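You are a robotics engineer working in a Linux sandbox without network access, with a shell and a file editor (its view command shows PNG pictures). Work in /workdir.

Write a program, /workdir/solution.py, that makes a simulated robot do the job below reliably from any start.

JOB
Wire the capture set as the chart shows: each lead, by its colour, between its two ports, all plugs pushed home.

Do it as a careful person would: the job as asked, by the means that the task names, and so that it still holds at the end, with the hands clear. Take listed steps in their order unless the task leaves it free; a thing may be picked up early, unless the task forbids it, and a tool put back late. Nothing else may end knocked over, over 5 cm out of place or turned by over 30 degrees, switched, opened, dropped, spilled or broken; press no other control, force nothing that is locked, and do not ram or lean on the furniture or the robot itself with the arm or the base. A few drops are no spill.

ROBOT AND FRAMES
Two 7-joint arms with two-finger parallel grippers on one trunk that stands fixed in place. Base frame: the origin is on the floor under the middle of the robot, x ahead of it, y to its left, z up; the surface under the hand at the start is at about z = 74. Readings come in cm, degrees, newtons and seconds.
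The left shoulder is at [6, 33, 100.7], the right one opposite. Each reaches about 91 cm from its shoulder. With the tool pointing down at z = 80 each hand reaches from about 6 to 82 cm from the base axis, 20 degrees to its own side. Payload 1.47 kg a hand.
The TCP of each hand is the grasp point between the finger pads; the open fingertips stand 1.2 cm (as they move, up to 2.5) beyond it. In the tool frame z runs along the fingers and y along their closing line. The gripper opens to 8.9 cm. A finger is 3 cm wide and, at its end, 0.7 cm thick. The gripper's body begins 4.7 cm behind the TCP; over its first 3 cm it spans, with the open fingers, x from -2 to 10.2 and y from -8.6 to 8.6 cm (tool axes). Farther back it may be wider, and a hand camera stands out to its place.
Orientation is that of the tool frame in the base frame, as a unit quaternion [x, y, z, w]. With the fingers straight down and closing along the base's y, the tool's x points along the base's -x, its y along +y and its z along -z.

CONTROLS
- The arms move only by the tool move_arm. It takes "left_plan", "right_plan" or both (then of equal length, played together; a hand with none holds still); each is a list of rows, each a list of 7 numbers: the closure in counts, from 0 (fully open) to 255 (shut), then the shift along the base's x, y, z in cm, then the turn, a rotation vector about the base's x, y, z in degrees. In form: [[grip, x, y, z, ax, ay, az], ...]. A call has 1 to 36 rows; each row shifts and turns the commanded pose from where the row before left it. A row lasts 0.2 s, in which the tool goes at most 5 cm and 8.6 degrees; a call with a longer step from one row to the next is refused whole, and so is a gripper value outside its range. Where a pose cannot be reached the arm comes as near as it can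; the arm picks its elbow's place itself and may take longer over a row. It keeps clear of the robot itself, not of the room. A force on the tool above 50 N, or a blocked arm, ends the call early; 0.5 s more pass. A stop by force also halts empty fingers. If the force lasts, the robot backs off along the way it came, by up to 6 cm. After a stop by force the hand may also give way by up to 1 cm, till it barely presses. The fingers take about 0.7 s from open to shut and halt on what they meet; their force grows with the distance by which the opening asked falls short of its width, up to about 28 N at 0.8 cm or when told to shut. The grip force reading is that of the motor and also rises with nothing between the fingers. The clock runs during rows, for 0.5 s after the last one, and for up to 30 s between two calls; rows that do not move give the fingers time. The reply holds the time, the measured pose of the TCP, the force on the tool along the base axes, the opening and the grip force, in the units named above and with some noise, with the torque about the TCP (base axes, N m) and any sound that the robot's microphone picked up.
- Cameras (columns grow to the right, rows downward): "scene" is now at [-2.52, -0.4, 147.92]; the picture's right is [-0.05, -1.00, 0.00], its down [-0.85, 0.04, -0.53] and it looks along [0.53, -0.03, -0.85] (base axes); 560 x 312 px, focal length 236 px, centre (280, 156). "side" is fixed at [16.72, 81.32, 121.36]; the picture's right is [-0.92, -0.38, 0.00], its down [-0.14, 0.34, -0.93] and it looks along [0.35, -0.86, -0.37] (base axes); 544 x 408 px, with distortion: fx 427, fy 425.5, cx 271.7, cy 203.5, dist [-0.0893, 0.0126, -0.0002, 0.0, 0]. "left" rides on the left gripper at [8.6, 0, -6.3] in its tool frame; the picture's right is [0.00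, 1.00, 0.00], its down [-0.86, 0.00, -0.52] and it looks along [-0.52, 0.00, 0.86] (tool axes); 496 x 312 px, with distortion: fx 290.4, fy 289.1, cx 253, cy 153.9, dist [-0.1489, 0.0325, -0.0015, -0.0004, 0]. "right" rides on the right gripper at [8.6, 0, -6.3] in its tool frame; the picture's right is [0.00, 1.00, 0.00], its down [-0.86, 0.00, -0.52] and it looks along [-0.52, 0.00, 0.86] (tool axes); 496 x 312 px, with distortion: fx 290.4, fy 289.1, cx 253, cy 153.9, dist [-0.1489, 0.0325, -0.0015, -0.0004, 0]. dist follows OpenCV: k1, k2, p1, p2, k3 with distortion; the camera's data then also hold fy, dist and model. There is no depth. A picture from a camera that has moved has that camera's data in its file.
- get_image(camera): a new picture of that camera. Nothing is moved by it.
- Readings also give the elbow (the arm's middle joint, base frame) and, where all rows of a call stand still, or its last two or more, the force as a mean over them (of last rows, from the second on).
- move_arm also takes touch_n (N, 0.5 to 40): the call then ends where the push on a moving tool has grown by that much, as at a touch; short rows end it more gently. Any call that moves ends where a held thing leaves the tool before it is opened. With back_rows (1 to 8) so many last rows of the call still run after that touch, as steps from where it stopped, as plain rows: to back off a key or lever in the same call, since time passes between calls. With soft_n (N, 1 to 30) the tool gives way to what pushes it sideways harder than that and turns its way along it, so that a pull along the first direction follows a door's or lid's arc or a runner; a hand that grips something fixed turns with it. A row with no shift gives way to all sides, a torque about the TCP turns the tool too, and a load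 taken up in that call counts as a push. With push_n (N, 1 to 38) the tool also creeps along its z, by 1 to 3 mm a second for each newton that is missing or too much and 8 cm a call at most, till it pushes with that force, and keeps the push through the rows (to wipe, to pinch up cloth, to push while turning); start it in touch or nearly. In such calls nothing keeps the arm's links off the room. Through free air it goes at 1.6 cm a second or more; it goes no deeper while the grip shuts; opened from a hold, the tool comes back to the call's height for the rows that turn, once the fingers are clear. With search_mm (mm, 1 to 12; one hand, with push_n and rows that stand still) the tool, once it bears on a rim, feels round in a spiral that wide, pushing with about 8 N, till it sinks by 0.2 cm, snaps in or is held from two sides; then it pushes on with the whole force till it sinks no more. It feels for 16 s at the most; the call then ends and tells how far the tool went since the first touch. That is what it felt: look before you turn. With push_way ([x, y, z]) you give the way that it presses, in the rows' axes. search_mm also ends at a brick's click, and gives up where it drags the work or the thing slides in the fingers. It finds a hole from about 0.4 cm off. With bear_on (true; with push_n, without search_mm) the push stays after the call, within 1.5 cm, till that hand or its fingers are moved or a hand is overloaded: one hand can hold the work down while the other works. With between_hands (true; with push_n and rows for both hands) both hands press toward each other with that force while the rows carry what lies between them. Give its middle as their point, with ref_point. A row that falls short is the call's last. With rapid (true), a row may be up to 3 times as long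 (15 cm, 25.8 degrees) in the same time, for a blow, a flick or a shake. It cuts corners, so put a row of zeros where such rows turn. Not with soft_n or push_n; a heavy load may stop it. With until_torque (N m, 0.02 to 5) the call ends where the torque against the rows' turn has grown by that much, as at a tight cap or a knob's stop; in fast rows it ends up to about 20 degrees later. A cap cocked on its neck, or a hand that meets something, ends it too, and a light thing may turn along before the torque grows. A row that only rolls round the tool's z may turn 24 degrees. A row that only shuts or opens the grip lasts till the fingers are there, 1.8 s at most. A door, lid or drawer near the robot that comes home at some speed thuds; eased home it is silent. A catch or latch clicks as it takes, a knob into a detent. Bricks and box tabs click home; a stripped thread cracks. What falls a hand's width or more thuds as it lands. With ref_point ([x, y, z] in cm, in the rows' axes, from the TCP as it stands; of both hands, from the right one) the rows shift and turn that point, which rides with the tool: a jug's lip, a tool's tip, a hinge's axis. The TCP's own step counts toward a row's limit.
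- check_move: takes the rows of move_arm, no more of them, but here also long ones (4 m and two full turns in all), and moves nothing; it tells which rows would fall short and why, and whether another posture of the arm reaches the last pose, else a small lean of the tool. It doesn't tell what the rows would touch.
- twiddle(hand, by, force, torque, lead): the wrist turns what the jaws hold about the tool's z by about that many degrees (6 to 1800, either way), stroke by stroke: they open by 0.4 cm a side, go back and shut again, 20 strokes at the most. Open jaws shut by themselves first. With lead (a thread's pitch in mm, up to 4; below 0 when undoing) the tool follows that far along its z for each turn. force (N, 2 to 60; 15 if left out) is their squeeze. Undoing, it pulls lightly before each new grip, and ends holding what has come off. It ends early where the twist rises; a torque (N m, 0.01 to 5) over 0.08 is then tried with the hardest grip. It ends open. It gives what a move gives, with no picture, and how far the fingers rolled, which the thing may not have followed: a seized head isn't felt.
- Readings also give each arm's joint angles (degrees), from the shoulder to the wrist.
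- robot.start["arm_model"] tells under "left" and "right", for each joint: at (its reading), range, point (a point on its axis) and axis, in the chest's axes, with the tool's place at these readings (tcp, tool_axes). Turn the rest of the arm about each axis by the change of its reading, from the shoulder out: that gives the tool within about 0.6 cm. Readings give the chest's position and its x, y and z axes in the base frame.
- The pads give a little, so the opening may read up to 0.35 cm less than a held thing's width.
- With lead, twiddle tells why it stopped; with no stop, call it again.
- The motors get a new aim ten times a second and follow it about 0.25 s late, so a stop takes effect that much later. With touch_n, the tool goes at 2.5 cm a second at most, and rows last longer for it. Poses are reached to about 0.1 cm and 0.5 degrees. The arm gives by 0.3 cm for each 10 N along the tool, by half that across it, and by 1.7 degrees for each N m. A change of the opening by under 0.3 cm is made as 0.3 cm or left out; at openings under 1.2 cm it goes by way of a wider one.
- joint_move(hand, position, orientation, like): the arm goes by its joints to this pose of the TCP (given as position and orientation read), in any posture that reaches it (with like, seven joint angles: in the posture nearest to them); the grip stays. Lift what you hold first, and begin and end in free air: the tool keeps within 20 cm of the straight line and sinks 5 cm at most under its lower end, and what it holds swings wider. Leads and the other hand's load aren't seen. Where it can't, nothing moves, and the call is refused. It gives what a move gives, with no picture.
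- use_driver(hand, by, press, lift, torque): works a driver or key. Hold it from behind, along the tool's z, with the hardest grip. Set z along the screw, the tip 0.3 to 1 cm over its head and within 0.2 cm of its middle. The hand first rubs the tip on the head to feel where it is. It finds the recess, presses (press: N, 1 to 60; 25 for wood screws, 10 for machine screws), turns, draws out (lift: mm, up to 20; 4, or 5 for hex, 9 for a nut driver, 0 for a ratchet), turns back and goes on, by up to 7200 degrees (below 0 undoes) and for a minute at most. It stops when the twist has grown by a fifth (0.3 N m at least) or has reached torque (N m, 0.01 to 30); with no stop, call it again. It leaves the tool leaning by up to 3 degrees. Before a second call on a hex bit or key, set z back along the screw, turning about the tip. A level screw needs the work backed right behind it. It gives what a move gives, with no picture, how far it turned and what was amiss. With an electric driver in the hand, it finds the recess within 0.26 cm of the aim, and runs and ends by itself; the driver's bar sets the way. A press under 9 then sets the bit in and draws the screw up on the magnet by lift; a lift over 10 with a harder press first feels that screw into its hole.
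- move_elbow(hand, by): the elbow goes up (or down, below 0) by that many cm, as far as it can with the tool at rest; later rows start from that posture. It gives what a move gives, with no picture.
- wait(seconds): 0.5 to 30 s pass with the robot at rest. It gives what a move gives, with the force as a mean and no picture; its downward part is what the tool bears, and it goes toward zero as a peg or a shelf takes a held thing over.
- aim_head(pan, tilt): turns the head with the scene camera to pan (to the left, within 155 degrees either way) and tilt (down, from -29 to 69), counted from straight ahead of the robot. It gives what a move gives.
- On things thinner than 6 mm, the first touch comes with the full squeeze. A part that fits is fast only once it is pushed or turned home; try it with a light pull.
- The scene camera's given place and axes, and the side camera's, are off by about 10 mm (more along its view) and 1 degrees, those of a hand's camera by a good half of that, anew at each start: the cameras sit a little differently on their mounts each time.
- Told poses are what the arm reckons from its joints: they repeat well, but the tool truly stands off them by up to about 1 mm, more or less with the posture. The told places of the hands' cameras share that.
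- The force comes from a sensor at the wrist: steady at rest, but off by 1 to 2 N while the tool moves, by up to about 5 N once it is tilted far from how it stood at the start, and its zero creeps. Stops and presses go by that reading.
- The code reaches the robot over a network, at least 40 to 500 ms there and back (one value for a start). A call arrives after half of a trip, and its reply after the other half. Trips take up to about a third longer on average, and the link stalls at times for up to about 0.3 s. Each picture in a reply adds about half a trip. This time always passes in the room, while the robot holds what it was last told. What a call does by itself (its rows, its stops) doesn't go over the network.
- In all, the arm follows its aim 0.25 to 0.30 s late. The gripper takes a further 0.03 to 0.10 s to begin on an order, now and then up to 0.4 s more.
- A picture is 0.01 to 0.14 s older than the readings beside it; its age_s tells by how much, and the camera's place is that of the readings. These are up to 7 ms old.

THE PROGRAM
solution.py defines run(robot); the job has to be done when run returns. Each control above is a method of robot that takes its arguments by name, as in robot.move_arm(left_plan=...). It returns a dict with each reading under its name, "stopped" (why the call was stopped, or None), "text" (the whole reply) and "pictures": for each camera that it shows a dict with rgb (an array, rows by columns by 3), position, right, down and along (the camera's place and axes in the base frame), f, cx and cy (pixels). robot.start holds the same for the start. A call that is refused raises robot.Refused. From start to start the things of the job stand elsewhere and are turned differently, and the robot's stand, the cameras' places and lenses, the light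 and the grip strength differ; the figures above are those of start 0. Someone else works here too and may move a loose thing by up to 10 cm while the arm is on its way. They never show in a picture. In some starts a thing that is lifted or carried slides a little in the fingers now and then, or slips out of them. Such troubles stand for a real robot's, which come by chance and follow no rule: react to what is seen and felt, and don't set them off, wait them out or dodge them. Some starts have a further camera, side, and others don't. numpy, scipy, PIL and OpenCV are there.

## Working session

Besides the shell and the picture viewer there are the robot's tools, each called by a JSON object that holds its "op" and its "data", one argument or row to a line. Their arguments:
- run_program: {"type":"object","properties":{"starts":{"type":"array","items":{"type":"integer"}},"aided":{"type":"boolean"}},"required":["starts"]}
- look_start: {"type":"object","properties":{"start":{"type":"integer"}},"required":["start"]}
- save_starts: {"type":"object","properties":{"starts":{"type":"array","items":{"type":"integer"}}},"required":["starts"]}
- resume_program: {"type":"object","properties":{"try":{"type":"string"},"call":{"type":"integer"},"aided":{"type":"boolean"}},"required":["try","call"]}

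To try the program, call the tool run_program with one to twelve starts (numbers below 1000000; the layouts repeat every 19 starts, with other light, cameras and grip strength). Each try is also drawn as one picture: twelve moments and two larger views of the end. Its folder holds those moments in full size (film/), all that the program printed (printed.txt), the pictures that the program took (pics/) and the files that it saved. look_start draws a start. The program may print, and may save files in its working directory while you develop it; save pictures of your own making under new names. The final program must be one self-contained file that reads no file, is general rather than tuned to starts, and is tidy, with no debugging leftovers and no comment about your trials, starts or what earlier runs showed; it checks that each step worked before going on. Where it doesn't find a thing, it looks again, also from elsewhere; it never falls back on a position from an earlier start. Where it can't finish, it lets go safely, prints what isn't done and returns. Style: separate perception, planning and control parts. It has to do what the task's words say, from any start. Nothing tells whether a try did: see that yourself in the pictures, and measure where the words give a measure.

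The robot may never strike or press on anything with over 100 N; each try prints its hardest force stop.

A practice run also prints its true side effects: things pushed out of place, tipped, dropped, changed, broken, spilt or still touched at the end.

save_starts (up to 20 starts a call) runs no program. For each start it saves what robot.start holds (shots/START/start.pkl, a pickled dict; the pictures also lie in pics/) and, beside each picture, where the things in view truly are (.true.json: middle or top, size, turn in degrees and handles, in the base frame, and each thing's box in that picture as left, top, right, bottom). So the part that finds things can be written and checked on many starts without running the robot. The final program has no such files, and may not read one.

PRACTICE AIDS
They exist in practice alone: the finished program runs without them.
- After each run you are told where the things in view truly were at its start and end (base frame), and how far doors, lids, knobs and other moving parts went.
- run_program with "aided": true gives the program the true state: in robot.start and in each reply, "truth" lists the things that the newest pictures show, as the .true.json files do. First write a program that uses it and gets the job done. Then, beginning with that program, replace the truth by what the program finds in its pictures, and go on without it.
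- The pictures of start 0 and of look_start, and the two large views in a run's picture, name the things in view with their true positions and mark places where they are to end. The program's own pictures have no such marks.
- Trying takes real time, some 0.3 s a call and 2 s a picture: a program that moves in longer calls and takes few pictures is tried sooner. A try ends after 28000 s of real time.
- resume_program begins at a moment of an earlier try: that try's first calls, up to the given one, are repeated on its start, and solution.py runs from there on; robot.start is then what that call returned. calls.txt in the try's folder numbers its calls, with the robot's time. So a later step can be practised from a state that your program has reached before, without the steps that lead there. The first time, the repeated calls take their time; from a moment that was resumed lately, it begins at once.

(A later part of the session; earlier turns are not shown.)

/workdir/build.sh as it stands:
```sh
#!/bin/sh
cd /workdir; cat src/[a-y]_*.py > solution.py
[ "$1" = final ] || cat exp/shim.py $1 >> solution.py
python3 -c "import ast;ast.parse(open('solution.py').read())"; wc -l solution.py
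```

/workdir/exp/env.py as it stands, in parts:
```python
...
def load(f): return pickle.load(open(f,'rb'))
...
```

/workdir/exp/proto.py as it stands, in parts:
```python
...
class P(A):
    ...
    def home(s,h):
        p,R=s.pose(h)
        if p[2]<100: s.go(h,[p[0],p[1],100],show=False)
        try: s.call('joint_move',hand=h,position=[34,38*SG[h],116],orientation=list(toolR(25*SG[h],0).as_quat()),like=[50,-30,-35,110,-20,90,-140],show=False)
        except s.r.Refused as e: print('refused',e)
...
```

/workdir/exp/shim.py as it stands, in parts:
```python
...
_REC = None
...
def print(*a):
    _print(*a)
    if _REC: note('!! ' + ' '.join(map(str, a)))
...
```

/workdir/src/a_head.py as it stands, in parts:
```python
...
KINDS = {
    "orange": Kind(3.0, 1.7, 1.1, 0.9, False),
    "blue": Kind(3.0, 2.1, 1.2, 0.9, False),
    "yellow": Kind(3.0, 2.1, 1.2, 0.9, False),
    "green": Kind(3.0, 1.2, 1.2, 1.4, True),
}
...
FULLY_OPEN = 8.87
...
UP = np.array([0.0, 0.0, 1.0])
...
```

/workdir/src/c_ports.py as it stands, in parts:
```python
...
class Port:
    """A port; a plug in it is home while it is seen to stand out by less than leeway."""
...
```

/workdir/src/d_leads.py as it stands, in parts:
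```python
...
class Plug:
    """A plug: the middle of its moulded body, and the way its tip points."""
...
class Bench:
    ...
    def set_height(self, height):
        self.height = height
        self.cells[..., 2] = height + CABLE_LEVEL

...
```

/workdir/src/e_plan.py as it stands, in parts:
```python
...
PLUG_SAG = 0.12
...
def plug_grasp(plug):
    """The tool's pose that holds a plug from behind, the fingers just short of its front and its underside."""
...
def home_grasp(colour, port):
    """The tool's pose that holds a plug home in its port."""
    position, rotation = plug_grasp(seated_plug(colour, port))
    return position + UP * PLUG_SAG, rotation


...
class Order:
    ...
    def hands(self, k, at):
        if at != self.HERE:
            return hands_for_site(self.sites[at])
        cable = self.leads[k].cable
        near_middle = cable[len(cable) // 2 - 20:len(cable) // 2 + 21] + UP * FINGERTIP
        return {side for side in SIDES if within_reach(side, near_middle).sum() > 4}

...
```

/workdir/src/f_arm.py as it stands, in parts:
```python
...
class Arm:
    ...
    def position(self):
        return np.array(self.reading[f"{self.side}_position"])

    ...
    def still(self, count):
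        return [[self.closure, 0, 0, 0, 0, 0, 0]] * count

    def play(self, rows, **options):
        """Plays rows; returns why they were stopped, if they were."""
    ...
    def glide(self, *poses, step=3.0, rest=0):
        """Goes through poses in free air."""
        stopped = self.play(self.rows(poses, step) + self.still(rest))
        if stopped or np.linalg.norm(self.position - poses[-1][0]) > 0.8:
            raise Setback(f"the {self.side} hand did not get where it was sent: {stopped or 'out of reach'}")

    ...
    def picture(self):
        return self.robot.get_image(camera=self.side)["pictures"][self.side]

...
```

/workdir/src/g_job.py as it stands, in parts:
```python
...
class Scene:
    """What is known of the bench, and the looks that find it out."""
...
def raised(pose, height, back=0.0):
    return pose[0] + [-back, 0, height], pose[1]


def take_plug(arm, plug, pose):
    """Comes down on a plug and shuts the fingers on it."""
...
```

```bash
cd /workdir && cat > exp/base.py <<'E'
def restore(robot, run):
    st, calls = pickle.load(open(f'/workdir/runs/{run}/record.pkl', 'rb'))
    robot.start = {**st, **robot.start}
    sc = Scene(robot); s = pickle.load(open(f'/workdir/exp/state_{run}.pkl', 'rb'))
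    for a, (m, c) in zip(sc.hands.arms, s['m']):
        a.mount_error, a.bench_chroma = m, c; a.parked = a.position[2] > 130
        a.closure = float(np.interp(a.gap, [0, 1.56, 2.63, 3.67, 5.38, FULLY_OPEN], [255, 210, 180, 150, 100, 0]))
    sc.face = s['face']; sc.bench.set_height(s['h']); sc.row = [Port(*p) for p in s['row']]
    return sc
def tr(arm, colour):
    arm.picture(); return [(t['centre'], t['yaw'], t['tilt']) for t in _REC.truth if t['name'] == colour + ' plug' and t['centre'][2] > 76]
def fm(arm):
    return np.array(arm.reading[arm.side + '_contact_force']), np.array(arm.reading[arm.side + '_moment'])
E
cat > exp/e1.py <<'E'
def _run(robot):
    global PLUG_PITCH, PLUG_SAG
    RUN, side, colour, c, yaw, k = ('014_start14', 1, 'orange', [40.9, 13.73, 74.48], -8.4, 0) if robot.start['right_position'][2] < 100 else ('014_start2', 0, 'orange', [38.82, 8.86, 74.46], -6.0, 0)
    PLUG_PITCH = 4.0; PLUG_SAG = 0.05
    sc = restore(robot, RUN); arm = sc.hands.arms[side]; port = sc.row[k]
    plug = Plug(KINDS[colour], np.array(c), yaw); home = home_grasp(colour, port)
    take_plug(arm, plug, plug_grasp(plug)); before = plug.kind.tip + 0.4
    arm.glide((arm.position + UP * 7, arm.rotation), raised(home, 5, back=before + 2.5), step=2)
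    arm.glide(raised(home, 0, back=before + 1), step=1.5)
    arm.glide(raised(home, 0, back=before), step=0.5, rest=2); print(tr(arm, colour))
    for i in range(16):
        arm.play([[255, 0.15, 0, 0, 0, 0, 0]] + arm.still(2))
        f, m = fm(arm); print(arm.position - home[0], f.round(0), m[1], arm.reading.get('heard') or '', tr(arm, colour) if i % 4 == 3 else '')
        if arm.reading.get('heard') or f[0] < -28: break
    print(tr(arm, colour))
E
./build.sh "exp/base.py exp/e1.py"
```

```text
1670 solution.py
```

{"op": "resume_program", "data": {
  "try": "014_start14",
  "call": 132,
  "aided": true
}}

```text
start 14: the program ran to its end; ended at 332 s after 24 calls; force stops 0; side effects: cap orange lead a is still touched; picture: runs/015_start14/film.png
truly, at the start (base frame, cm): orange lead middle [31.2, -7.7, 74.4]; orange plug middle [42.7, -3.6, 74.5], turned -84.0 degrees; orange plug middle [41.9, -8.7, 74.6], turned -76.0 degrees; blue lead middle [32.3, -11.0, 74.3]; blue plug middle [43.4, -14.3, 74.6], turned -117.0 degrees; blue plug middle [40.9, -18.7, 74.6], turned -122.0 degrees; yellow lead middle [30.7, 13.2, 74.3]; yellow plug middle [39.3, 20.9, 74.6], turned -60.0 degrees; yellow plug middle [41.7, 16.7, 74.6], turned -60.0 degrees; green lead middle [37.5, 11.7, 75.0]; green plug middle [47.8, 16.0, 74.6], turned -114.0 degrees; green plug middle [45.8, 11.7, 74.6], turned -114.0 degrees; lens brush middle [32.0, 29.0, 78.4], turned -90.0 degrees; small spray bottle middle [39.0, 29.5, 79.3], turned -90.0 degrees; red scrap tray middle [40.0, -29.5, 75.0], turned -90.0 degrees; worn stick module middle [51.0, -30.0, 76.0], turned -90.0 degrees
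truly, at the end (base frame, cm): orange lead middle [35.4, 20.6, 75.0]; orange plug middle [48.9, 23.4, 77.2], turned -90.0 degrees; orange plug middle [40.7, 8.6, 74.5], turned -134.0 degrees; blue lead middle [32.1, -11.0, 74.3]; blue plug middle [43.3, -14.3, 74.6], turned -115.0 degrees; blue plug middle [40.8, -18.6, 74.6], turned -121.0 degrees; yellow lead middle [30.2, -29.1, 74.3]; yellow plug middle [34.7, -39.7, 74.6], turned 177.0 degrees; yellow plug middle [26.3, -40.9, 74.6], turned -177.0 degrees; green lead middle [28.4, -51.1, 75.5]; green plug middle [21.5, -41.7, 74.8], turned -4.0 degrees; green plug middle [23.5, -45.7, 74.6], turned 10.0 degrees; small spray bottle middle [39.0, 29.5, 79.3], turned -90.0 degrees; caddy middle [54.5, 42.2, 75.4], turned -90.0 degrees; lens brush middle [32.0, 29.0, 78.4], turned -90.0 degrees; duster middle [31.4, 44.3, 76.1], its own corners [[23.3, 49.2, 74.3], [30.1, 43.7, 74.1], [27.3, 39.5, 76.2], [39.2, 55.3, 74.1]], 28% lying open
[([47.9, 23.4, 77.3], -90.0, 90)]
[-1.21  0.02 -0.07] [-1. -0.  0.] -0.1  
[-1.06  0.01 -0.08] [-3.  1. -1.] 0.03  
[-1.    0.04 -0.1 ] [-4. -1. -1.] 0.01  
[-0.83  0.01 -0.05] [-4.  0. -1.] 0.0  [([48.2, 23.5, 77.2], -90.0, 90)]
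[-0.82  0.01 -0.05] [-5. -1.  0.] 0.0  
[-0.8   0.02 -0.05] [-8. -3.  1.] 0.02  
[-0.79  0.03 -0.04] [-10.  -4.   3.] 0.07  
[-0.74  0.02 -0.06] [-11.  -4.   3.] 0.05  [([48.3, 23.4, 77.2], -90.0, 89)]
[-0.6   0.02 -0.05] [-13.  -5.   3.] 0.08  
[-0.57  0.03 -0.04] [-15.  -7.   4.] 0.14  
[-0.53  0.03 -0.03] [-17.  -8.   5.] 0.16  
[-0.49  0.04 -0.03] [-19.  -9.   5.] 0.16  [([48.5, 23.4, 77.2], -90.0, 89)]
[-0.09  0.04 -0.03] [-15.  -7.   4.] 0.09 snap 
[([48.9, 23.4, 77.2], -90.0, 89)]
end 331.0 24
```

```bash
cd /workdir && cat > exp/e1.py <<'E'
def _run(robot):
    global PLUG_PITCH, PLUG_SAG
    RUN, side, colour, c, yaw, k = ('014_start14', 1, 'orange', [40.9, 13.73, 74.48], -8.4, 0) if robot.start['right_position'][2] < 100 else ('014_start2', 0, 'blue', [39.17, 11.46, 74.51], -6.0, 1)
    PLUG_PITCH = 4.0; PLUG_SAG = 0.05
    sc = restore(robot, RUN); arm = sc.hands.arms[side]; port = sc.row[k]
    plug = Plug(KINDS[colour], np.array(c), yaw); home = home_grasp(colour, port)
    take_plug(arm, plug, plug_grasp(plug)); before = plug.kind.tip + 0.4
    arm.glide((arm.position + UP * 7, arm.rotation), raised(home, 5, back=before + 2.5), step=2)
    arm.glide(raised(home, 0, back=before + 1), step=1.5)
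    arm.glide(raised(home, 0, back=before), step=0.5, rest=3); f0, _ = fm(arm); f = f0 * 0; print(tr(arm, colour), f0)
    for i in range(22):
        arm.play([[255, 0.15, 0.05 * f[1], 0.05 * f[2], 0, 0, 0]] + arm.still(2))
        f, m = fm(arm); f = f - f0; print(arm.position - home[0], f.round(0), m[1], arm.reading.get('heard') or '', tr(arm, colour) if i % 6 == 5 else '')
        if f[0] < -34 or arm.position[0] > home[0][0] + .3: break
    print(tr(arm, colour))
E
./build.sh "exp/base.py exp/e1.py"
```

```text
1670 solution.py
```

{"op": "resume_program", "data": {
  "try": "014_start14",
  "call": 132,
  "aided": true
}}

```text
start 14: the program ran to its end; ended at 346 s after 33 calls; force stops 0; side effects: cap orange lead a is still touched; picture: runs/016_start14/film.png
truly, at the start (base frame, cm): orange lead middle [31.2, -7.7, 74.4]; orange plug middle [42.7, -3.6, 74.5], turned -84.0 degrees; orange plug middle [41.9, -8.7, 74.6], turned -76.0 degrees; blue lead middle [32.3, -11.0, 74.3]; blue plug middle [43.4, -14.3, 74.6], turned -117.0 degrees; blue plug middle [40.9, -18.7, 74.6], turned -122.0 degrees; yellow lead middle [30.7, 13.2, 74.3]; yellow plug middle [39.3, 20.9, 74.6], turned -60.0 degrees; yellow plug middle [41.7, 16.7, 74.6], turned -60.0 degrees; green lead middle [37.5, 11.7, 75.0]; green plug middle [47.8, 16.0, 74.6], turned -114.0 degrees; green plug middle [45.8, 11.7, 74.6], turned -114.0 degrees; lens brush middle [32.0, 29.0, 78.4], turned -90.0 degrees; small spray bottle middle [39.0, 29.5, 79.3], turned -90.0 degrees; red scrap tray middle [40.0, -29.5, 75.0], turned -90.0 degrees; worn stick module middle [51.0, -30.0, 76.0], turned -90.0 degrees
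truly, at the end (base frame, cm): orange lead middle [35.5, 20.6, 75.1]; orange plug middle [49.0, 23.4, 77.3], turned -90.0 degrees; orange plug middle [40.7, 8.6, 74.5], turned -134.0 degrees; blue lead middle [32.1, -11.0, 74.3]; blue plug middle [43.3, -14.3, 74.6], turned -115.0 degrees; blue plug middle [40.8, -18.6, 74.6], turned -121.0 degrees; yellow lead middle [30.2, -29.1, 74.3]; yellow plug middle [34.7, -39.7, 74.6], turned 177.0 degrees; green lead middle [28.4, -51.1, 75.5]; small spray bottle middle [39.0, 29.5, 79.3], turned -90.0 degrees; caddy middle [54.5, 42.2, 75.4], turned -90.0 degrees; lens brush middle [32.0, 29.0, 78.4], turned -90.0 degrees; duster middle [31.4, 44.3, 76.1], its own corners [[23.3, 49.2, 74.3], [30.1, 43.7, 74.1], [27.3, 39.5, 76.2], [39.2, 55.3, 74.1]], 28% lying open; wiring chart middle [79.8, 5.2, 92.8], turned -83.0 degrees
[([47.9, 23.4, 77.5], -90.0, 90)] [-0.5  0.   0. ]
[-1.12 -0.01 -0.01] [-1. -1. -1.] -0.05  
[-1.1   0.04 -0.02] [-3. -1. -2.] 0.01  
[-1.05  0.05 -0.04] [-4.  0. -1.] 0.05  
[-0.95  0.02 -0.15] [-5. -1. -1.] 0.05  
[-0.93  0.02 -0.16] [-7. -2.  0.] 0.03  
[-0.87 -0.01 -0.13] [-7. -0. -0.] 0.05  [([48.3, 23.4, 77.2], -90.0, 89)]
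[-0.85 -0.01 -0.13] [-9. -1.  0.] 0.07  
[-0.71  0.01 -0.13] [-10.  -2.   1.] 0.09  
[-0.71 -0.01 -0.13] [-10.   1.  -1.] 0.13  
[-0.65  0.   -0.15] [-13.  -2.   2.] 0.12  
[-0.61 -0.02 -0.13] [-14.  -0.   0.] 0.18  
[-0.57 -0.03 -0.12] [-15.  -1.   1.] 0.21  [([48.5, 23.4, 77.3], -90.0, 88)]
[-0.21 -0.06 -0.13] [-11.   3.  -2.] 0.16 snap 
[-0.2  -0.03 -0.13] [-16.  -4.   2.] 0.15  
[-0.19 -0.04 -0.12] [-16.  -1.  -0.] 0.16  
[-0.19 -0.04 -0.12] [-18.  -1.   1.] 0.21  
[-0.18 -0.04 -0.11] [-21.  -1.   1.] 0.21  
[-0.17 -0.05 -0.11] [-22.  -1.   1.] 0.25  [([48.9, 23.4, 77.3], -90.0, 88)]
[-0.17 -0.04 -0.1 ] [-23.  -1.   0.] 0.27  
[-0.14 -0.04 -0.1 ] [-25.  -1.   1.] 0.32  
[-0.14 -0.04 -0.1 ] [-27.  -1.   1.] 0.35  
[-0.13 -0.04 -0.09] [-29.  -2.   2.] 0.37  
[([49.0, 23.4, 77.3], -90.0, 87)]
end 345.5 33
```

{"op": "resume_program", "data": {
  "try": "014_start2",
  "call": 124,
  "aided": true
}}

```text
start 2: the program ran to its end; ended at 289 s after 33 calls; force stops 0; side effects: cap blue lead a is still touched; picture: runs/017_start2/film.png
truly, at the start (base frame, cm): orange lead middle [26.6, -4.3, 74.3]; orange plug middle [37.8, -6.9, 74.5], turned -115.0 degrees; orange plug middle [35.7, -11.2, 74.5], turned -115.0 degrees; blue lead middle [30.4, -26.8, 74.3]; blue plug middle [39.3, -19.5, 74.6], turned -62.0 degrees; blue plug middle [41.5, -23.7, 74.6], turned -62.0 degrees; yellow lead middle [28.7, 12.7, 74.3]; yellow plug middle [38.4, 19.0, 74.6], turned -69.0 degrees; yellow plug middle [40.1, 14.5, 74.6], turned -69.0 degrees; green lead middle [35.0, -6.5, 74.4]; green plug middle [46.5, -8.7, 74.6], turned -112.0 degrees; green plug middle [44.7, -13.2, 74.6], turned -112.0 degrees; worn stick module middle [51.0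, -35.0, 76.0], turned -90.0 degrees; pink parts holder middle [51.0, -35.0, 74.5], turned -90.0 degrees; direction disc middle [46.6, -45.2, 77.7], turned -90.0 degrees; gamepad leaflet middle [72.4, -52.0, 87.3], turned -90.0 degrees
truly, at the end (base frame, cm): orange lead middle [26.6, -4.3, 74.3]; orange plug middle [37.8, -6.9, 74.5], turned -115.0 degrees; orange plug middle [35.7, -11.2, 74.5], turned -116.0 degrees; blue lead middle [35.3, 12.8, 75.1]; blue plug middle [48.9, 13.6, 77.3], turned -90.0 degrees; blue plug middle [40.7, 2.6, 74.6], turned -124.0 degrees; yellow lead middle [26.0, -50.8, 74.3]; yellow plug middle [21.3, -40.1, 74.6], turned -1.0 degrees; yellow plug middle [29.9, -39.1, 74.6], turned 3.0 degrees; green lead middle [28.4, -18.8, 74.3]; green plug middle [41.6, -15.8, 74.6], turned -91.0 degrees; green plug middle [37.4, -26.4, 74.6], turned -105.0 degrees; small spray bottle middle [39.0, 24.5, 79.3], turned -90.0 degrees; lens brush middle [32.0, 24.0, 78.4], turned -90.0 degrees; caddy middle [54.5, 37.2, 75.4], turned -90.0 degrees; wiring chart middle [75.3, -0.2, 92.8], turned -97.0 degrees
[([47.5, 13.5, 77.4], -90.0, 90)] [-0.5  0.2 -0.3]
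[-1.24 -0.12  0.01] [ 0. -0.  0.] -0.07  
[-1.03 -0.15  0.02] [-0.  0.  0.] -0.08  
[-0.93 -0.03 -0.03] [ 0. -0.  0.] -0.07  
[-0.76 -0.06  0.07] [-1. -0. -0.] -0.02  
[-0.67 -0.07 -0.04] [-3. -0. -2.] 0.03  
[-0.63 -0.06 -0.05] [-5.  1.  1.] 0.01  [([48.2, 13.6, 77.2], -90.0, 89)]
[-0.57 -0.07 -0.04] [-6.  1.  0.] 0.05  
[-0.52 -0.05 -0.03] [-8.  0.  1.] 0.11  
[-0.41 -0.02 -0.05] [-9.  0.  1.] 0.09  
[-0.33 -0.03 -0.02] [-12.   0.   3.] 0.13  
[-0.29 -0.03 -0.  ] [-13.   0.   2.] 0.19  
[-0.27 -0.02 -0.02] [-14.  -0.   1.] 0.24  [([48.5, 13.6, 77.3], -90.0, 88)]
[ 0.12  0.   -0.05] [-9. -1. -3.] 0.19 snap 
[ 0.12 -0.01 -0.05] [-14.   1.   2.] 0.15  
[ 0.13  0.   -0.04] [-15.  -0.   1.] 0.22  
[ 0.14  0.   -0.04] [-16.  -0.  -0.] 0.24  
[ 0.15 -0.01 -0.03] [-21.   1.   2.] 0.25  
[ 0.15 -0.01 -0.03] [-23.   1.   2.] 0.26  [([48.9, 13.6, 77.3], -90.0, 87)]
[ 0.16 -0.01 -0.01] [-24.  -1.  -0.] 0.31  
[ 0.17 -0.03 -0.01] [-27.   0.   3.] 0.32  
[ 0.2  -0.03 -0.01] [-29.   0.   0.] 0.4  
[ 0.32 -0.02 -0.06] [-29.   0.   0.] 0.44  
[([48.9, 13.6, 77.3], -90.0, 88)]
end 288.1 33
```

```bash
cd /workdir && cat build.sh && wc -l src/*.py exp/*.py && cat src/a_head.py src/b_camera.py
```

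```text
#!/bin/sh
cd /workdir; cat src/[a-y]_*.py > solution.py
[ "$1" = final ] || cat exp/shim.py $1 >> solution.py
python3 -c "import ast;ast.parse(open('solution.py').read())"; wc -l solution.py
   100 src/a_head.py
   161 src/b_camera.py
   110 src/c_ports.py
   296 src/d_leads.py
   332 src/e_plan.py
   203 src/f_arm.py
   374 src/g_job.py
    37 exp/arm0.py
    49 exp/arm1.py
    13 exp/base.py
    75 exp/cal.py
    13 exp/calls.py
    15 exp/e1.py
    23 exp/env.py
    23 exp/geo.py
    47 exp/lib.py
    10 exp/offs.py
    33 exp/p1.py
    76 exp/proto.py
    10 exp/pushes.py
    20 exp/replay.py
    66 exp/shim.py
  2086 total
"""Wire the capture set as its chart shows.

The robot finds the ports and reads the chart, lays the leads out so that none is in another's
way, and then takes each plug to its port and pushes it home. Units: cm, degrees, newtons.
"""
import collections
import contextlib
import functools
import heapq
import itertools
from dataclasses import dataclass

import cv2
import numpy as np
from scipy import ndimage
from scipy.optimize import least_squares
from scipy.sparse import csr_matrix
from scipy.sparse.csgraph import dijkstra
from scipy.spatial import ConvexHull, cKDTree
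from scipy.spatial.transform import Rotation

# ======================================================================================
# What is known of the kit and of the robot
# ======================================================================================


@dataclass(frozen=True)
class Kind:
    """A sort of plug: the size of its moulded body, the length of its metal tip, its port's shape."""
    length: float
    width: float
    height: float
    tip: float
    round_port: bool


KINDS = {
    "orange": Kind(3.0, 1.7, 1.1, 0.9, False),
    "blue": Kind(3.0, 2.1, 1.2, 0.9, False),
    "yellow": Kind(3.0, 2.1, 1.2, 0.9, False),
    "green": Kind(3.0, 1.2, 1.2, 1.4, True),
}
BOOT_LENGTH = 0.9
CABLE_RADIUS = 0.18
CABLE_LEVEL = 0.3
CABLE_LENGTH = 34.5
CABLE_STEP = 0.25
NOMINAL_TABLE = 74.0

SIDES = {"left": 1, "right": -1}
SHOULDER = np.array([6.0, 33.0, 100.7])
WRIST_BEHIND_TCP = 24.7
WRIST_REACH = (25.0, 69.5)
FULLY_OPEN = 8.87
FINGER_HALF_WIDTH = 1.55
FINGER_THICKNESS = 0.7
FINGERTIP = 2.53
UP = np.array([0.0, 0.0, 1.0])
CAMERA_ORIGIN = np.array([8.63, 0.0, -6.35])
CAMERA_AXES = np.array([[0.0, 1.0, 0.0], [-0.8558, 0.0, -0.5173], [-0.5173, 0.0, 0.8558]])


def heading(yaw):
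    """The level unit vector at this angle from the base's x."""
    return np.array([np.cos(np.radians(yaw)), np.sin(np.radians(yaw)), 0.0])


def bearing(vector):
    return float(np.degrees(np.arctan2(vector[1], vector[0])))


def wrap(angle):
    return (angle + 180) % 360 - 180


def unit(vectors):
    return vectors / np.maximum(np.linalg.norm(vectors, axis=-1, keepdims=True), 1e-9)


def placed(points, origin, yaw):
    """Points given in a thing's own axes, for the thing at this origin and heading."""
    return origin + np.asarray(points, float) @ np.array([heading(yaw), heading(yaw + 90), UP])


def patch(xs, ys, step=0.2):
    """Points that fill a level rectangle."""
    x, y = np.meshgrid(*(np.linspace(low, high, int(round((high - low) / step)) + 1) for low, high in (xs, ys)))
    return np.c_[x.ravel(), y.ravel(), np.zeros(x.size)]


def evenly_spaced(points, step):
    along = np.r_[0, np.cumsum(np.linalg.norm(np.diff(points, axis=0), axis=1))]
    return np.stack([np.interp(np.arange(0, along[-1] + 1e-6, step), along, column) for column in points.T], 1)


def tool_rotation(yaw, pitch=0.0):
    """Fingers down and closing along y, then leaned forward by pitch and turned by yaw."""
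    return Rotation.from_euler("yz", [-pitch, yaw], degrees=True) * Rotation.from_quat([0, 1, 0, 0])


# ======================================================================================
# Perception: cameras
# ======================================================================================


class Lens:
    """A camera at a place: maps points to pixels and pixels to rays."""

    def __init__(self, picture, origin, axes):
        self.origin, self.axes = origin, axes
        self.focal = np.array([picture["f"], picture.get("fy", picture["f"])], float)
        self.centre = np.array([picture["cx"], picture["cy"]], float)
        self.distortion = np.array(picture.get("dist", np.zeros(5)), float)

    def project(self, points):
        local = (np.asarray(points, float) - self.origin) @ self.axes.T
        depth = np.maximum(local[..., 2], 1e-3)
        x, y = local[..., 0] / depth, local[..., 1] / depth
        r2 = np.minimum(x * x + y * y, 2.0)
        k1, k2, p1, p2, k3 = self.distortion
        radial = 1 + r2 * (k1 + r2 * (k2 + r2 * k3))
        u = x * radial + 2 * p1 * x * y + p2 * (r2 + 2 * x * x)
        v = y * radial + p1 * (r2 + 2 * y * y) + 2 * p2 * x * y
        return np.stack([u, v], -1) * self.focal + self.centre

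    def rays(self, pixels):
        seen = ((np.asarray(pixels, float) - self.centre) / self.focal).reshape(-1, 1, 2)
        ideal = cv2.undistortPoints(seen, np.eye(3), self.distortion).reshape(-1, 2)
        return unit(np.c_[ideal, np.ones(len(ideal))] @ self.axes)


def told_place(picture):
    return np.array(picture["position"], float), np.array([picture[k] for k in ("right", "down", "along")], float)


def remounted(origin, axes, error):
    """A camera's place after a mount error: a shift and a turn, both in the camera's axes."""
    return origin + error[:3] @ axes, Rotation.from_rotvec(error[3:], degrees=True).as_matrix().T @ axes


def read_pixels(image, pixels):
    return ndimage.map_coordinates(image, [pixels[..., 1], pixels[..., 0]], order=1)


def finger_outline(shut):
    """Points on the fingers' outline as the hand camera sees it, in tool axes, with the edge's
    direction and the direction out of the finger at each."""
    edges = [((1.605, 0.33, 0.0), (1.605, 0.57, 0.0), (0, 0, 1), 4),
             ((1.605, 0.69, -0.2), (1.61, 0.69, -0.85), (0, 1, 0), 6),
             ((0.805, 1.39, -1.31), (0.82, 1.39, -2.91), (0, 1, 0), 8)]
    if shut:
        edges += [((0.8, 0.9, -0.91), (0.8, 1.2, -0.91), (0, 0, 1), 4)]
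        tip = np.array([0, -0.087, 2.24])
    else:
        edges += [((1.06, 0, 0.115), (-0.94, 0, 0.1), (0, -1, 0), 8),
                  ((-1.47, 0, -0.43), (-1.46, 0, -2.03), (0, -1, 0), 8)]
        tip = np.array([0.01, FULLY_OPEN / 2 + 0.038, 1.035])
    points = np.vstack([np.linspace(a, b, n) + tip for a, b, _, n in edges])
    along = np.vstack([np.tile(np.subtract(b, a), (n, 1)) for a, b, _, n in edges])
    outward = np.vstack([np.tile(way, (n, 1)) for _, _, way, n in edges])
    return [np.vstack([part, part * [1, -1, 1]]) for part in (points, along, outward)]


def nearest_edge(image, pixels, normals, reach):
    """Where the image brightens most steeply along each normal."""
    steps = np.arange(-reach, reach + 0.01, 0.25)
    slope = np.gradient(read_pixels(image, pixels[:, None] + steps[:, None] * normals[:, None]), axis=1)
    near_peak = np.abs(steps - steps[slope.argmax(1)][:, None]) < 2.5
    weight = np.clip(slope - slope.max(1, keepdims=True) / 2, 0, None) * near_peak + 1e-9
    return pixels + normals * ((weight * steps).sum(1) / weight.sum(1))[:, None]


def find_mount_error(open_picture, shut_picture):
    """How a hand camera sits off its told place, from the outline of its own fingers; None where
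    the outline was not found."""
    pictures, outlines = (open_picture, shut_picture), (finger_outline(shut=False), finger_outline(shut=True))
    images = [cv2.GaussianBlur(p["rgb"].max(2).astype(float), (0, 0), 0.8) for p in pictures]

    def drawn(guess):
        lens = Lens(open_picture, *remounted(CAMERA_ORIGIN, CAMERA_AXES, guess[:6]))
        for points, along, outward in outlines:
            pixels = lens.project(points)
            normals = unit(lens.project(points + 0.01 * along) - pixels)[:, ::-1] * [1, -1]
            normals *= np.sign(((lens.project(points + 0.01 * outward) - pixels) * normals).sum(1))[:, None]
            yield pixels + guess[6] * normals, normals

    shifts = np.mgrid[-50:51:2, -50:51:2].reshape(2, -1).T[:, None]

    def best_shift(depth):
        contrast = 0
        for image, (pixels, normals) in zip(images, drawn(np.array([0, 0, depth, 0, 0, 0, 0]))):
            outer, inner = (np.log(10 + read_pixels(image, pixels + shifts + k * normals)) for k in (3, -3))
            contrast = contrast + np.clip(outer - inner, 0, 0.5).sum(1)
        sideways = -shifts[contrast.argmax(), 0] * (np.linalg.norm(CAMERA_ORIGIN) - depth) / open_picture["f"]
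        return contrast.max(), [*sideways, depth, 0, 0, 0, 0]

    guess = np.array(max(best_shift(depth) for depth in np.arange(-1.5, 1.6, 0.25))[1])
    for reach in (10, 8, 6, 3, 3):
        edges = [(nearest_edge(image, pixels, normals, reach), normals)
                 for image, (pixels, normals) in zip(images, drawn(guess))]

        def misses(trial):
            offsets = [((pixels - edge) * normals).sum(1) for (pixels, _), (edge, normals) in zip(drawn(trial), edges)]
            return np.concatenate(offsets + [trial * [0.2, 0.2, 0.2, 0.3, 0.3, 0.3, reach / 10]])

        fit = least_squares(misses, guess, loss="cauchy", f_scale=reach / 12)
        guess = fit.x
    return guess[:6] if np.median(np.abs(fit.fun)) < 0.4 else None


def chroma(rgb):
    """Two colour ratios that do not change with brightness."""
    level = np.log(cv2.GaussianBlur(rgb.astype(np.float32), (0, 0), 0.6) + 6)
    return np.dstack([level[..., 0] - level[..., 1], level[..., 1] - level[..., 2]])


def bench_colour(picture, point):
    """The chroma of the bench top around a point on it."""
    pixels = Lens(picture, *told_place(picture)).project(point + patch((-5, 8), (-20, 20), 0.3))
    return np.array([np.median(read_pixels(layer, pixels)) for layer in np.moveaxis(chroma(picture["rgb"]), 2, 0)])


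def past_the_fingers(first, second):
    """One picture out of two from the same place, in which the dark fingers hide different parts."""
    brighter = cv2.blur(first["rgb"].max(2), (3, 3)) > cv2.blur(second["rgb"].max(2), (3, 3))
    return {**first, "rgb": np.where(brighter[..., None], first["rgb"], second["rgb"])}


LEAD_TINTS = {  # lowest and highest hue, faintest and full strength, all counted from the bench top's colour
    "orange": (4, 52, 0.2, 0.5),
    "yellow": (72, 110, 0.24, 0.75),
    "green": (125, 190, 0.22, 0.8),
    "blue": (222, 265, 0.5, 1.05),
}


class View(Lens):
    """A picture, taken from its true place. For each pixel, shares tells how much of it has each
    lead's colour, and bare whether it shows the bench top."""

    def __init__(self, picture, mount_error, bench_chroma):
        super().__init__(picture, *remounted(*told_place(picture), mount_error))
        self.rgb = picture["rgb"]
        self.level = np.log(self.rgb.mean(2, dtype=np.float32) + 10)
        tint = chroma(self.rgb) - bench_chroma
        strength = np.linalg.norm(tint, axis=2)
        hue = np.degrees(np.arctan2(tint[..., 1], tint[..., 0])) % 360
        lit = self.rgb.max(2) > 0.35 * np.percentile(self.rgb.max(2), 70)
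        red = ndimage.binary_dilation((tint[..., 0] > 0.68) & ((hue < 18) | (hue > 300)), iterations=3)
        self.bare = (strength < 0.2) * 1.0
        self.shares = {colour: np.minimum(strength / full, 1) * (lit & ~red & (strength > faint) & (hue > low) & (hue < high))
                       for colour, (low, high, faint, full) in LEAD_TINTS.items()}

    def sample(self, image, points):
        return read_pixels(image, self.project(points))

    def sees(self, points, margin=4):
        pixels = self.project(points)
        return ((pixels > margin) & (pixels < np.array(self.rgb.shape[1::-1]) - 1 - margin)).all(-1)
```

```bash
cd /workdir && cat src/c_ports.py
```

```text
# ======================================================================================
# Perception: the ports and the chart
# ======================================================================================


@dataclass(eq=False)
class Port:
    """A port; a plug in it is home while it is seen to stand out by less than leeway."""
    place: np.ndarray
    is_round: bool
    filled: bool = False
    leeway: float = 0.16


def face_grid(x, ys, zs):
    y, z = np.meshgrid(ys, zs)
    return np.dstack([np.full_like(y, x), y, z])


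def find_face(views, table, candidates):
    """The x of the devices' fronts: the upright plane on which neighbouring views agree best."""
    details = [ndimage.gaussian_filter(v.level, 0.8) - ndimage.gaussian_filter(v.level, 3) for v in views]
    heights = table + np.arange(0.5, 5.5, 0.08)

    def agreement(x):
        total = 0.0
        for (a, first), (b, second) in itertools.pairwise(zip(views, details)):
            grid = face_grid(x, (a.origin[1] + b.origin[1]) / 2 + np.arange(-9, 9, 0.08), heights)
            p, q = (np.diff(view.sample(image, grid), axis=1) for view, image in ((a, first), (b, second)))
            total += (p * q).sum() / np.sqrt((p * p).sum() * (q * q).sum() + 1e-9)
        return total

    rough = max(candidates, key=agreement)
    return float(max(rough + np.arange(-0.2, 0.21, 0.04), key=agreement))


def port_likeness(face, scale, half_width, is_round):
    """For each point of a picture of the fronts: the share of its surroundings that is explained by
    a dark hole with a light rim."""
    z, y = np.mgrid[-0.75:0.751:1 / scale, -half_width - 0.7:half_width + 0.701:1 / scale]
    y -= y.mean()
    outside = np.hypot(y, z) - half_width if is_round else np.maximum(np.abs(y) - half_width, np.abs(z) - 0.27)
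    hole, rim = (ndimage.gaussian_filter(m.astype(float), 0.08 * scale) for m in (outside < 0, abs(outside - 0.06) < 0.06))
    basis = np.linalg.qr(np.stack([p.ravel() for p in (np.ones_like(y), y, z, rim - hole, rim + hole)], 1))[0]
    parts = [cv2.filter2D(face, -1, column.reshape(y.shape)) for column in basis.T]
    spread = cv2.filter2D(face * face, -1, np.ones_like(y)) - sum(part ** 2 for part in parts[:3])
    right_way = parts[3] * np.sign(basis[:, 3] @ (rim - hole).ravel()) > 0
    return right_way * (parts[3] ** 2 + parts[4] ** 2) / (spread + 1e-4 * y.size)


def find_ports(views, face_x, table, count):
    """The row of ports on the devices' fronts, from left to right; None unless that many show."""
    scale = 20
    stands = [view.origin[1] for view in views]
    ys = np.arange(max(stands) + 14, min(stands) - 14, -1 / scale)
    zs = table + np.arange(0.5, 6.0, 1 / scale)
    grid = face_grid(face_x, ys, zs)
    weights = [view.sees(grid) * np.exp(-((ys - view.origin[1]) / 7) ** 2) + 1e-9 for view in views]
    face = sum(w * view.sample(view.level, grid) for w, view in zip(weights, views)) / sum(weights)
    face = ndimage.gaussian_filter(face, 0.05 * scale)

    shapes = [(0.2, True), (0.66, False), (0.76, False)]
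    likeness = np.array([port_likeness(face, scale, *shape) for shape in shapes])
    best = likeness.max(0)
    peaks = np.argwhere((best == ndimage.maximum_filter(best, (scale, 2 * scale))) & (best > 0.3))
    rows = [sorted((tuple(p) for p in peaks if abs(p[0] - row) <= 0.2 * scale), key=lambda p: -best[p])[:count]
            for row in peaks[:, 0]]
    row = max(rows, key=lambda found: sum(best[p] for p in found), default=[])
    if len(row) < count:
        return None
    height = np.mean([zs[p[0]] for p in row])
    return [Port(np.array([face_x, ys[p[1]], height]), shapes[likeness[:, p[0], p[1]].argmax()][1])
            for p in sorted(row, key=lambda p: p[1])]


CHART_HUES = {"orange": (5, 56), "yellow": (62, 95), "green": (115, 175), "blue": (210, 265)}


def read_chart(picture):
    """For each colour, the numbers of its two ports, counted from the left; None if unreadable.
    The chart draws each lead as a bracket that hangs from its two ports."""
    rgb = picture["rgb"] if picture["down"][2] < 0 else picture["rgb"][::-1, ::-1]
    tint = chroma(rgb)
    light = rgb.min(2) > np.percentile(rgb.min(2), 50)
    tint -= np.median(tint[light], axis=0)
    strong = np.linalg.norm(tint, axis=2) > 0.42
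    hue = np.degrees(np.arctan2(tint[..., 1], tint[..., 0])) % 360
    paper = ndimage.uniform_filter((np.linalg.norm(tint, axis=2) < 0.25) * 1.0, 31) > 0.4

    ends = []
    for colour, (low, high) in CHART_HUES.items():
        line = strong & paper & (hue > low) & (hue < high)
        labels, found = ndimage.label(ndimage.binary_dilation(line, iterations=5))
        if not found:
            return None
        v, u = np.nonzero(line & (labels == 1 + np.bincount(labels[line])[1:].argmax()))
        upper = v < np.percentile(v, 20)
        middle = (u[upper].min() + u[upper].max()) / 2
        for side in (u < middle, u >= middle):
            if not side.any():
                return None
            top = side & (v <= v[side].min() + 3)
            ends.append((u[top].mean(), v[top].mean(), colour))
    ends.sort()
    u, v = np.array([end[:2] for end in ends]).T
    if np.diff(u).min() < 5 or np.abs(np.polyval(np.polyfit(u, v, 1), u) - v).max() > 6:
        return None
    return {colour: [k for k, end in enumerate(ends) if end[2] == colour] for colour in CHART_HUES}
```

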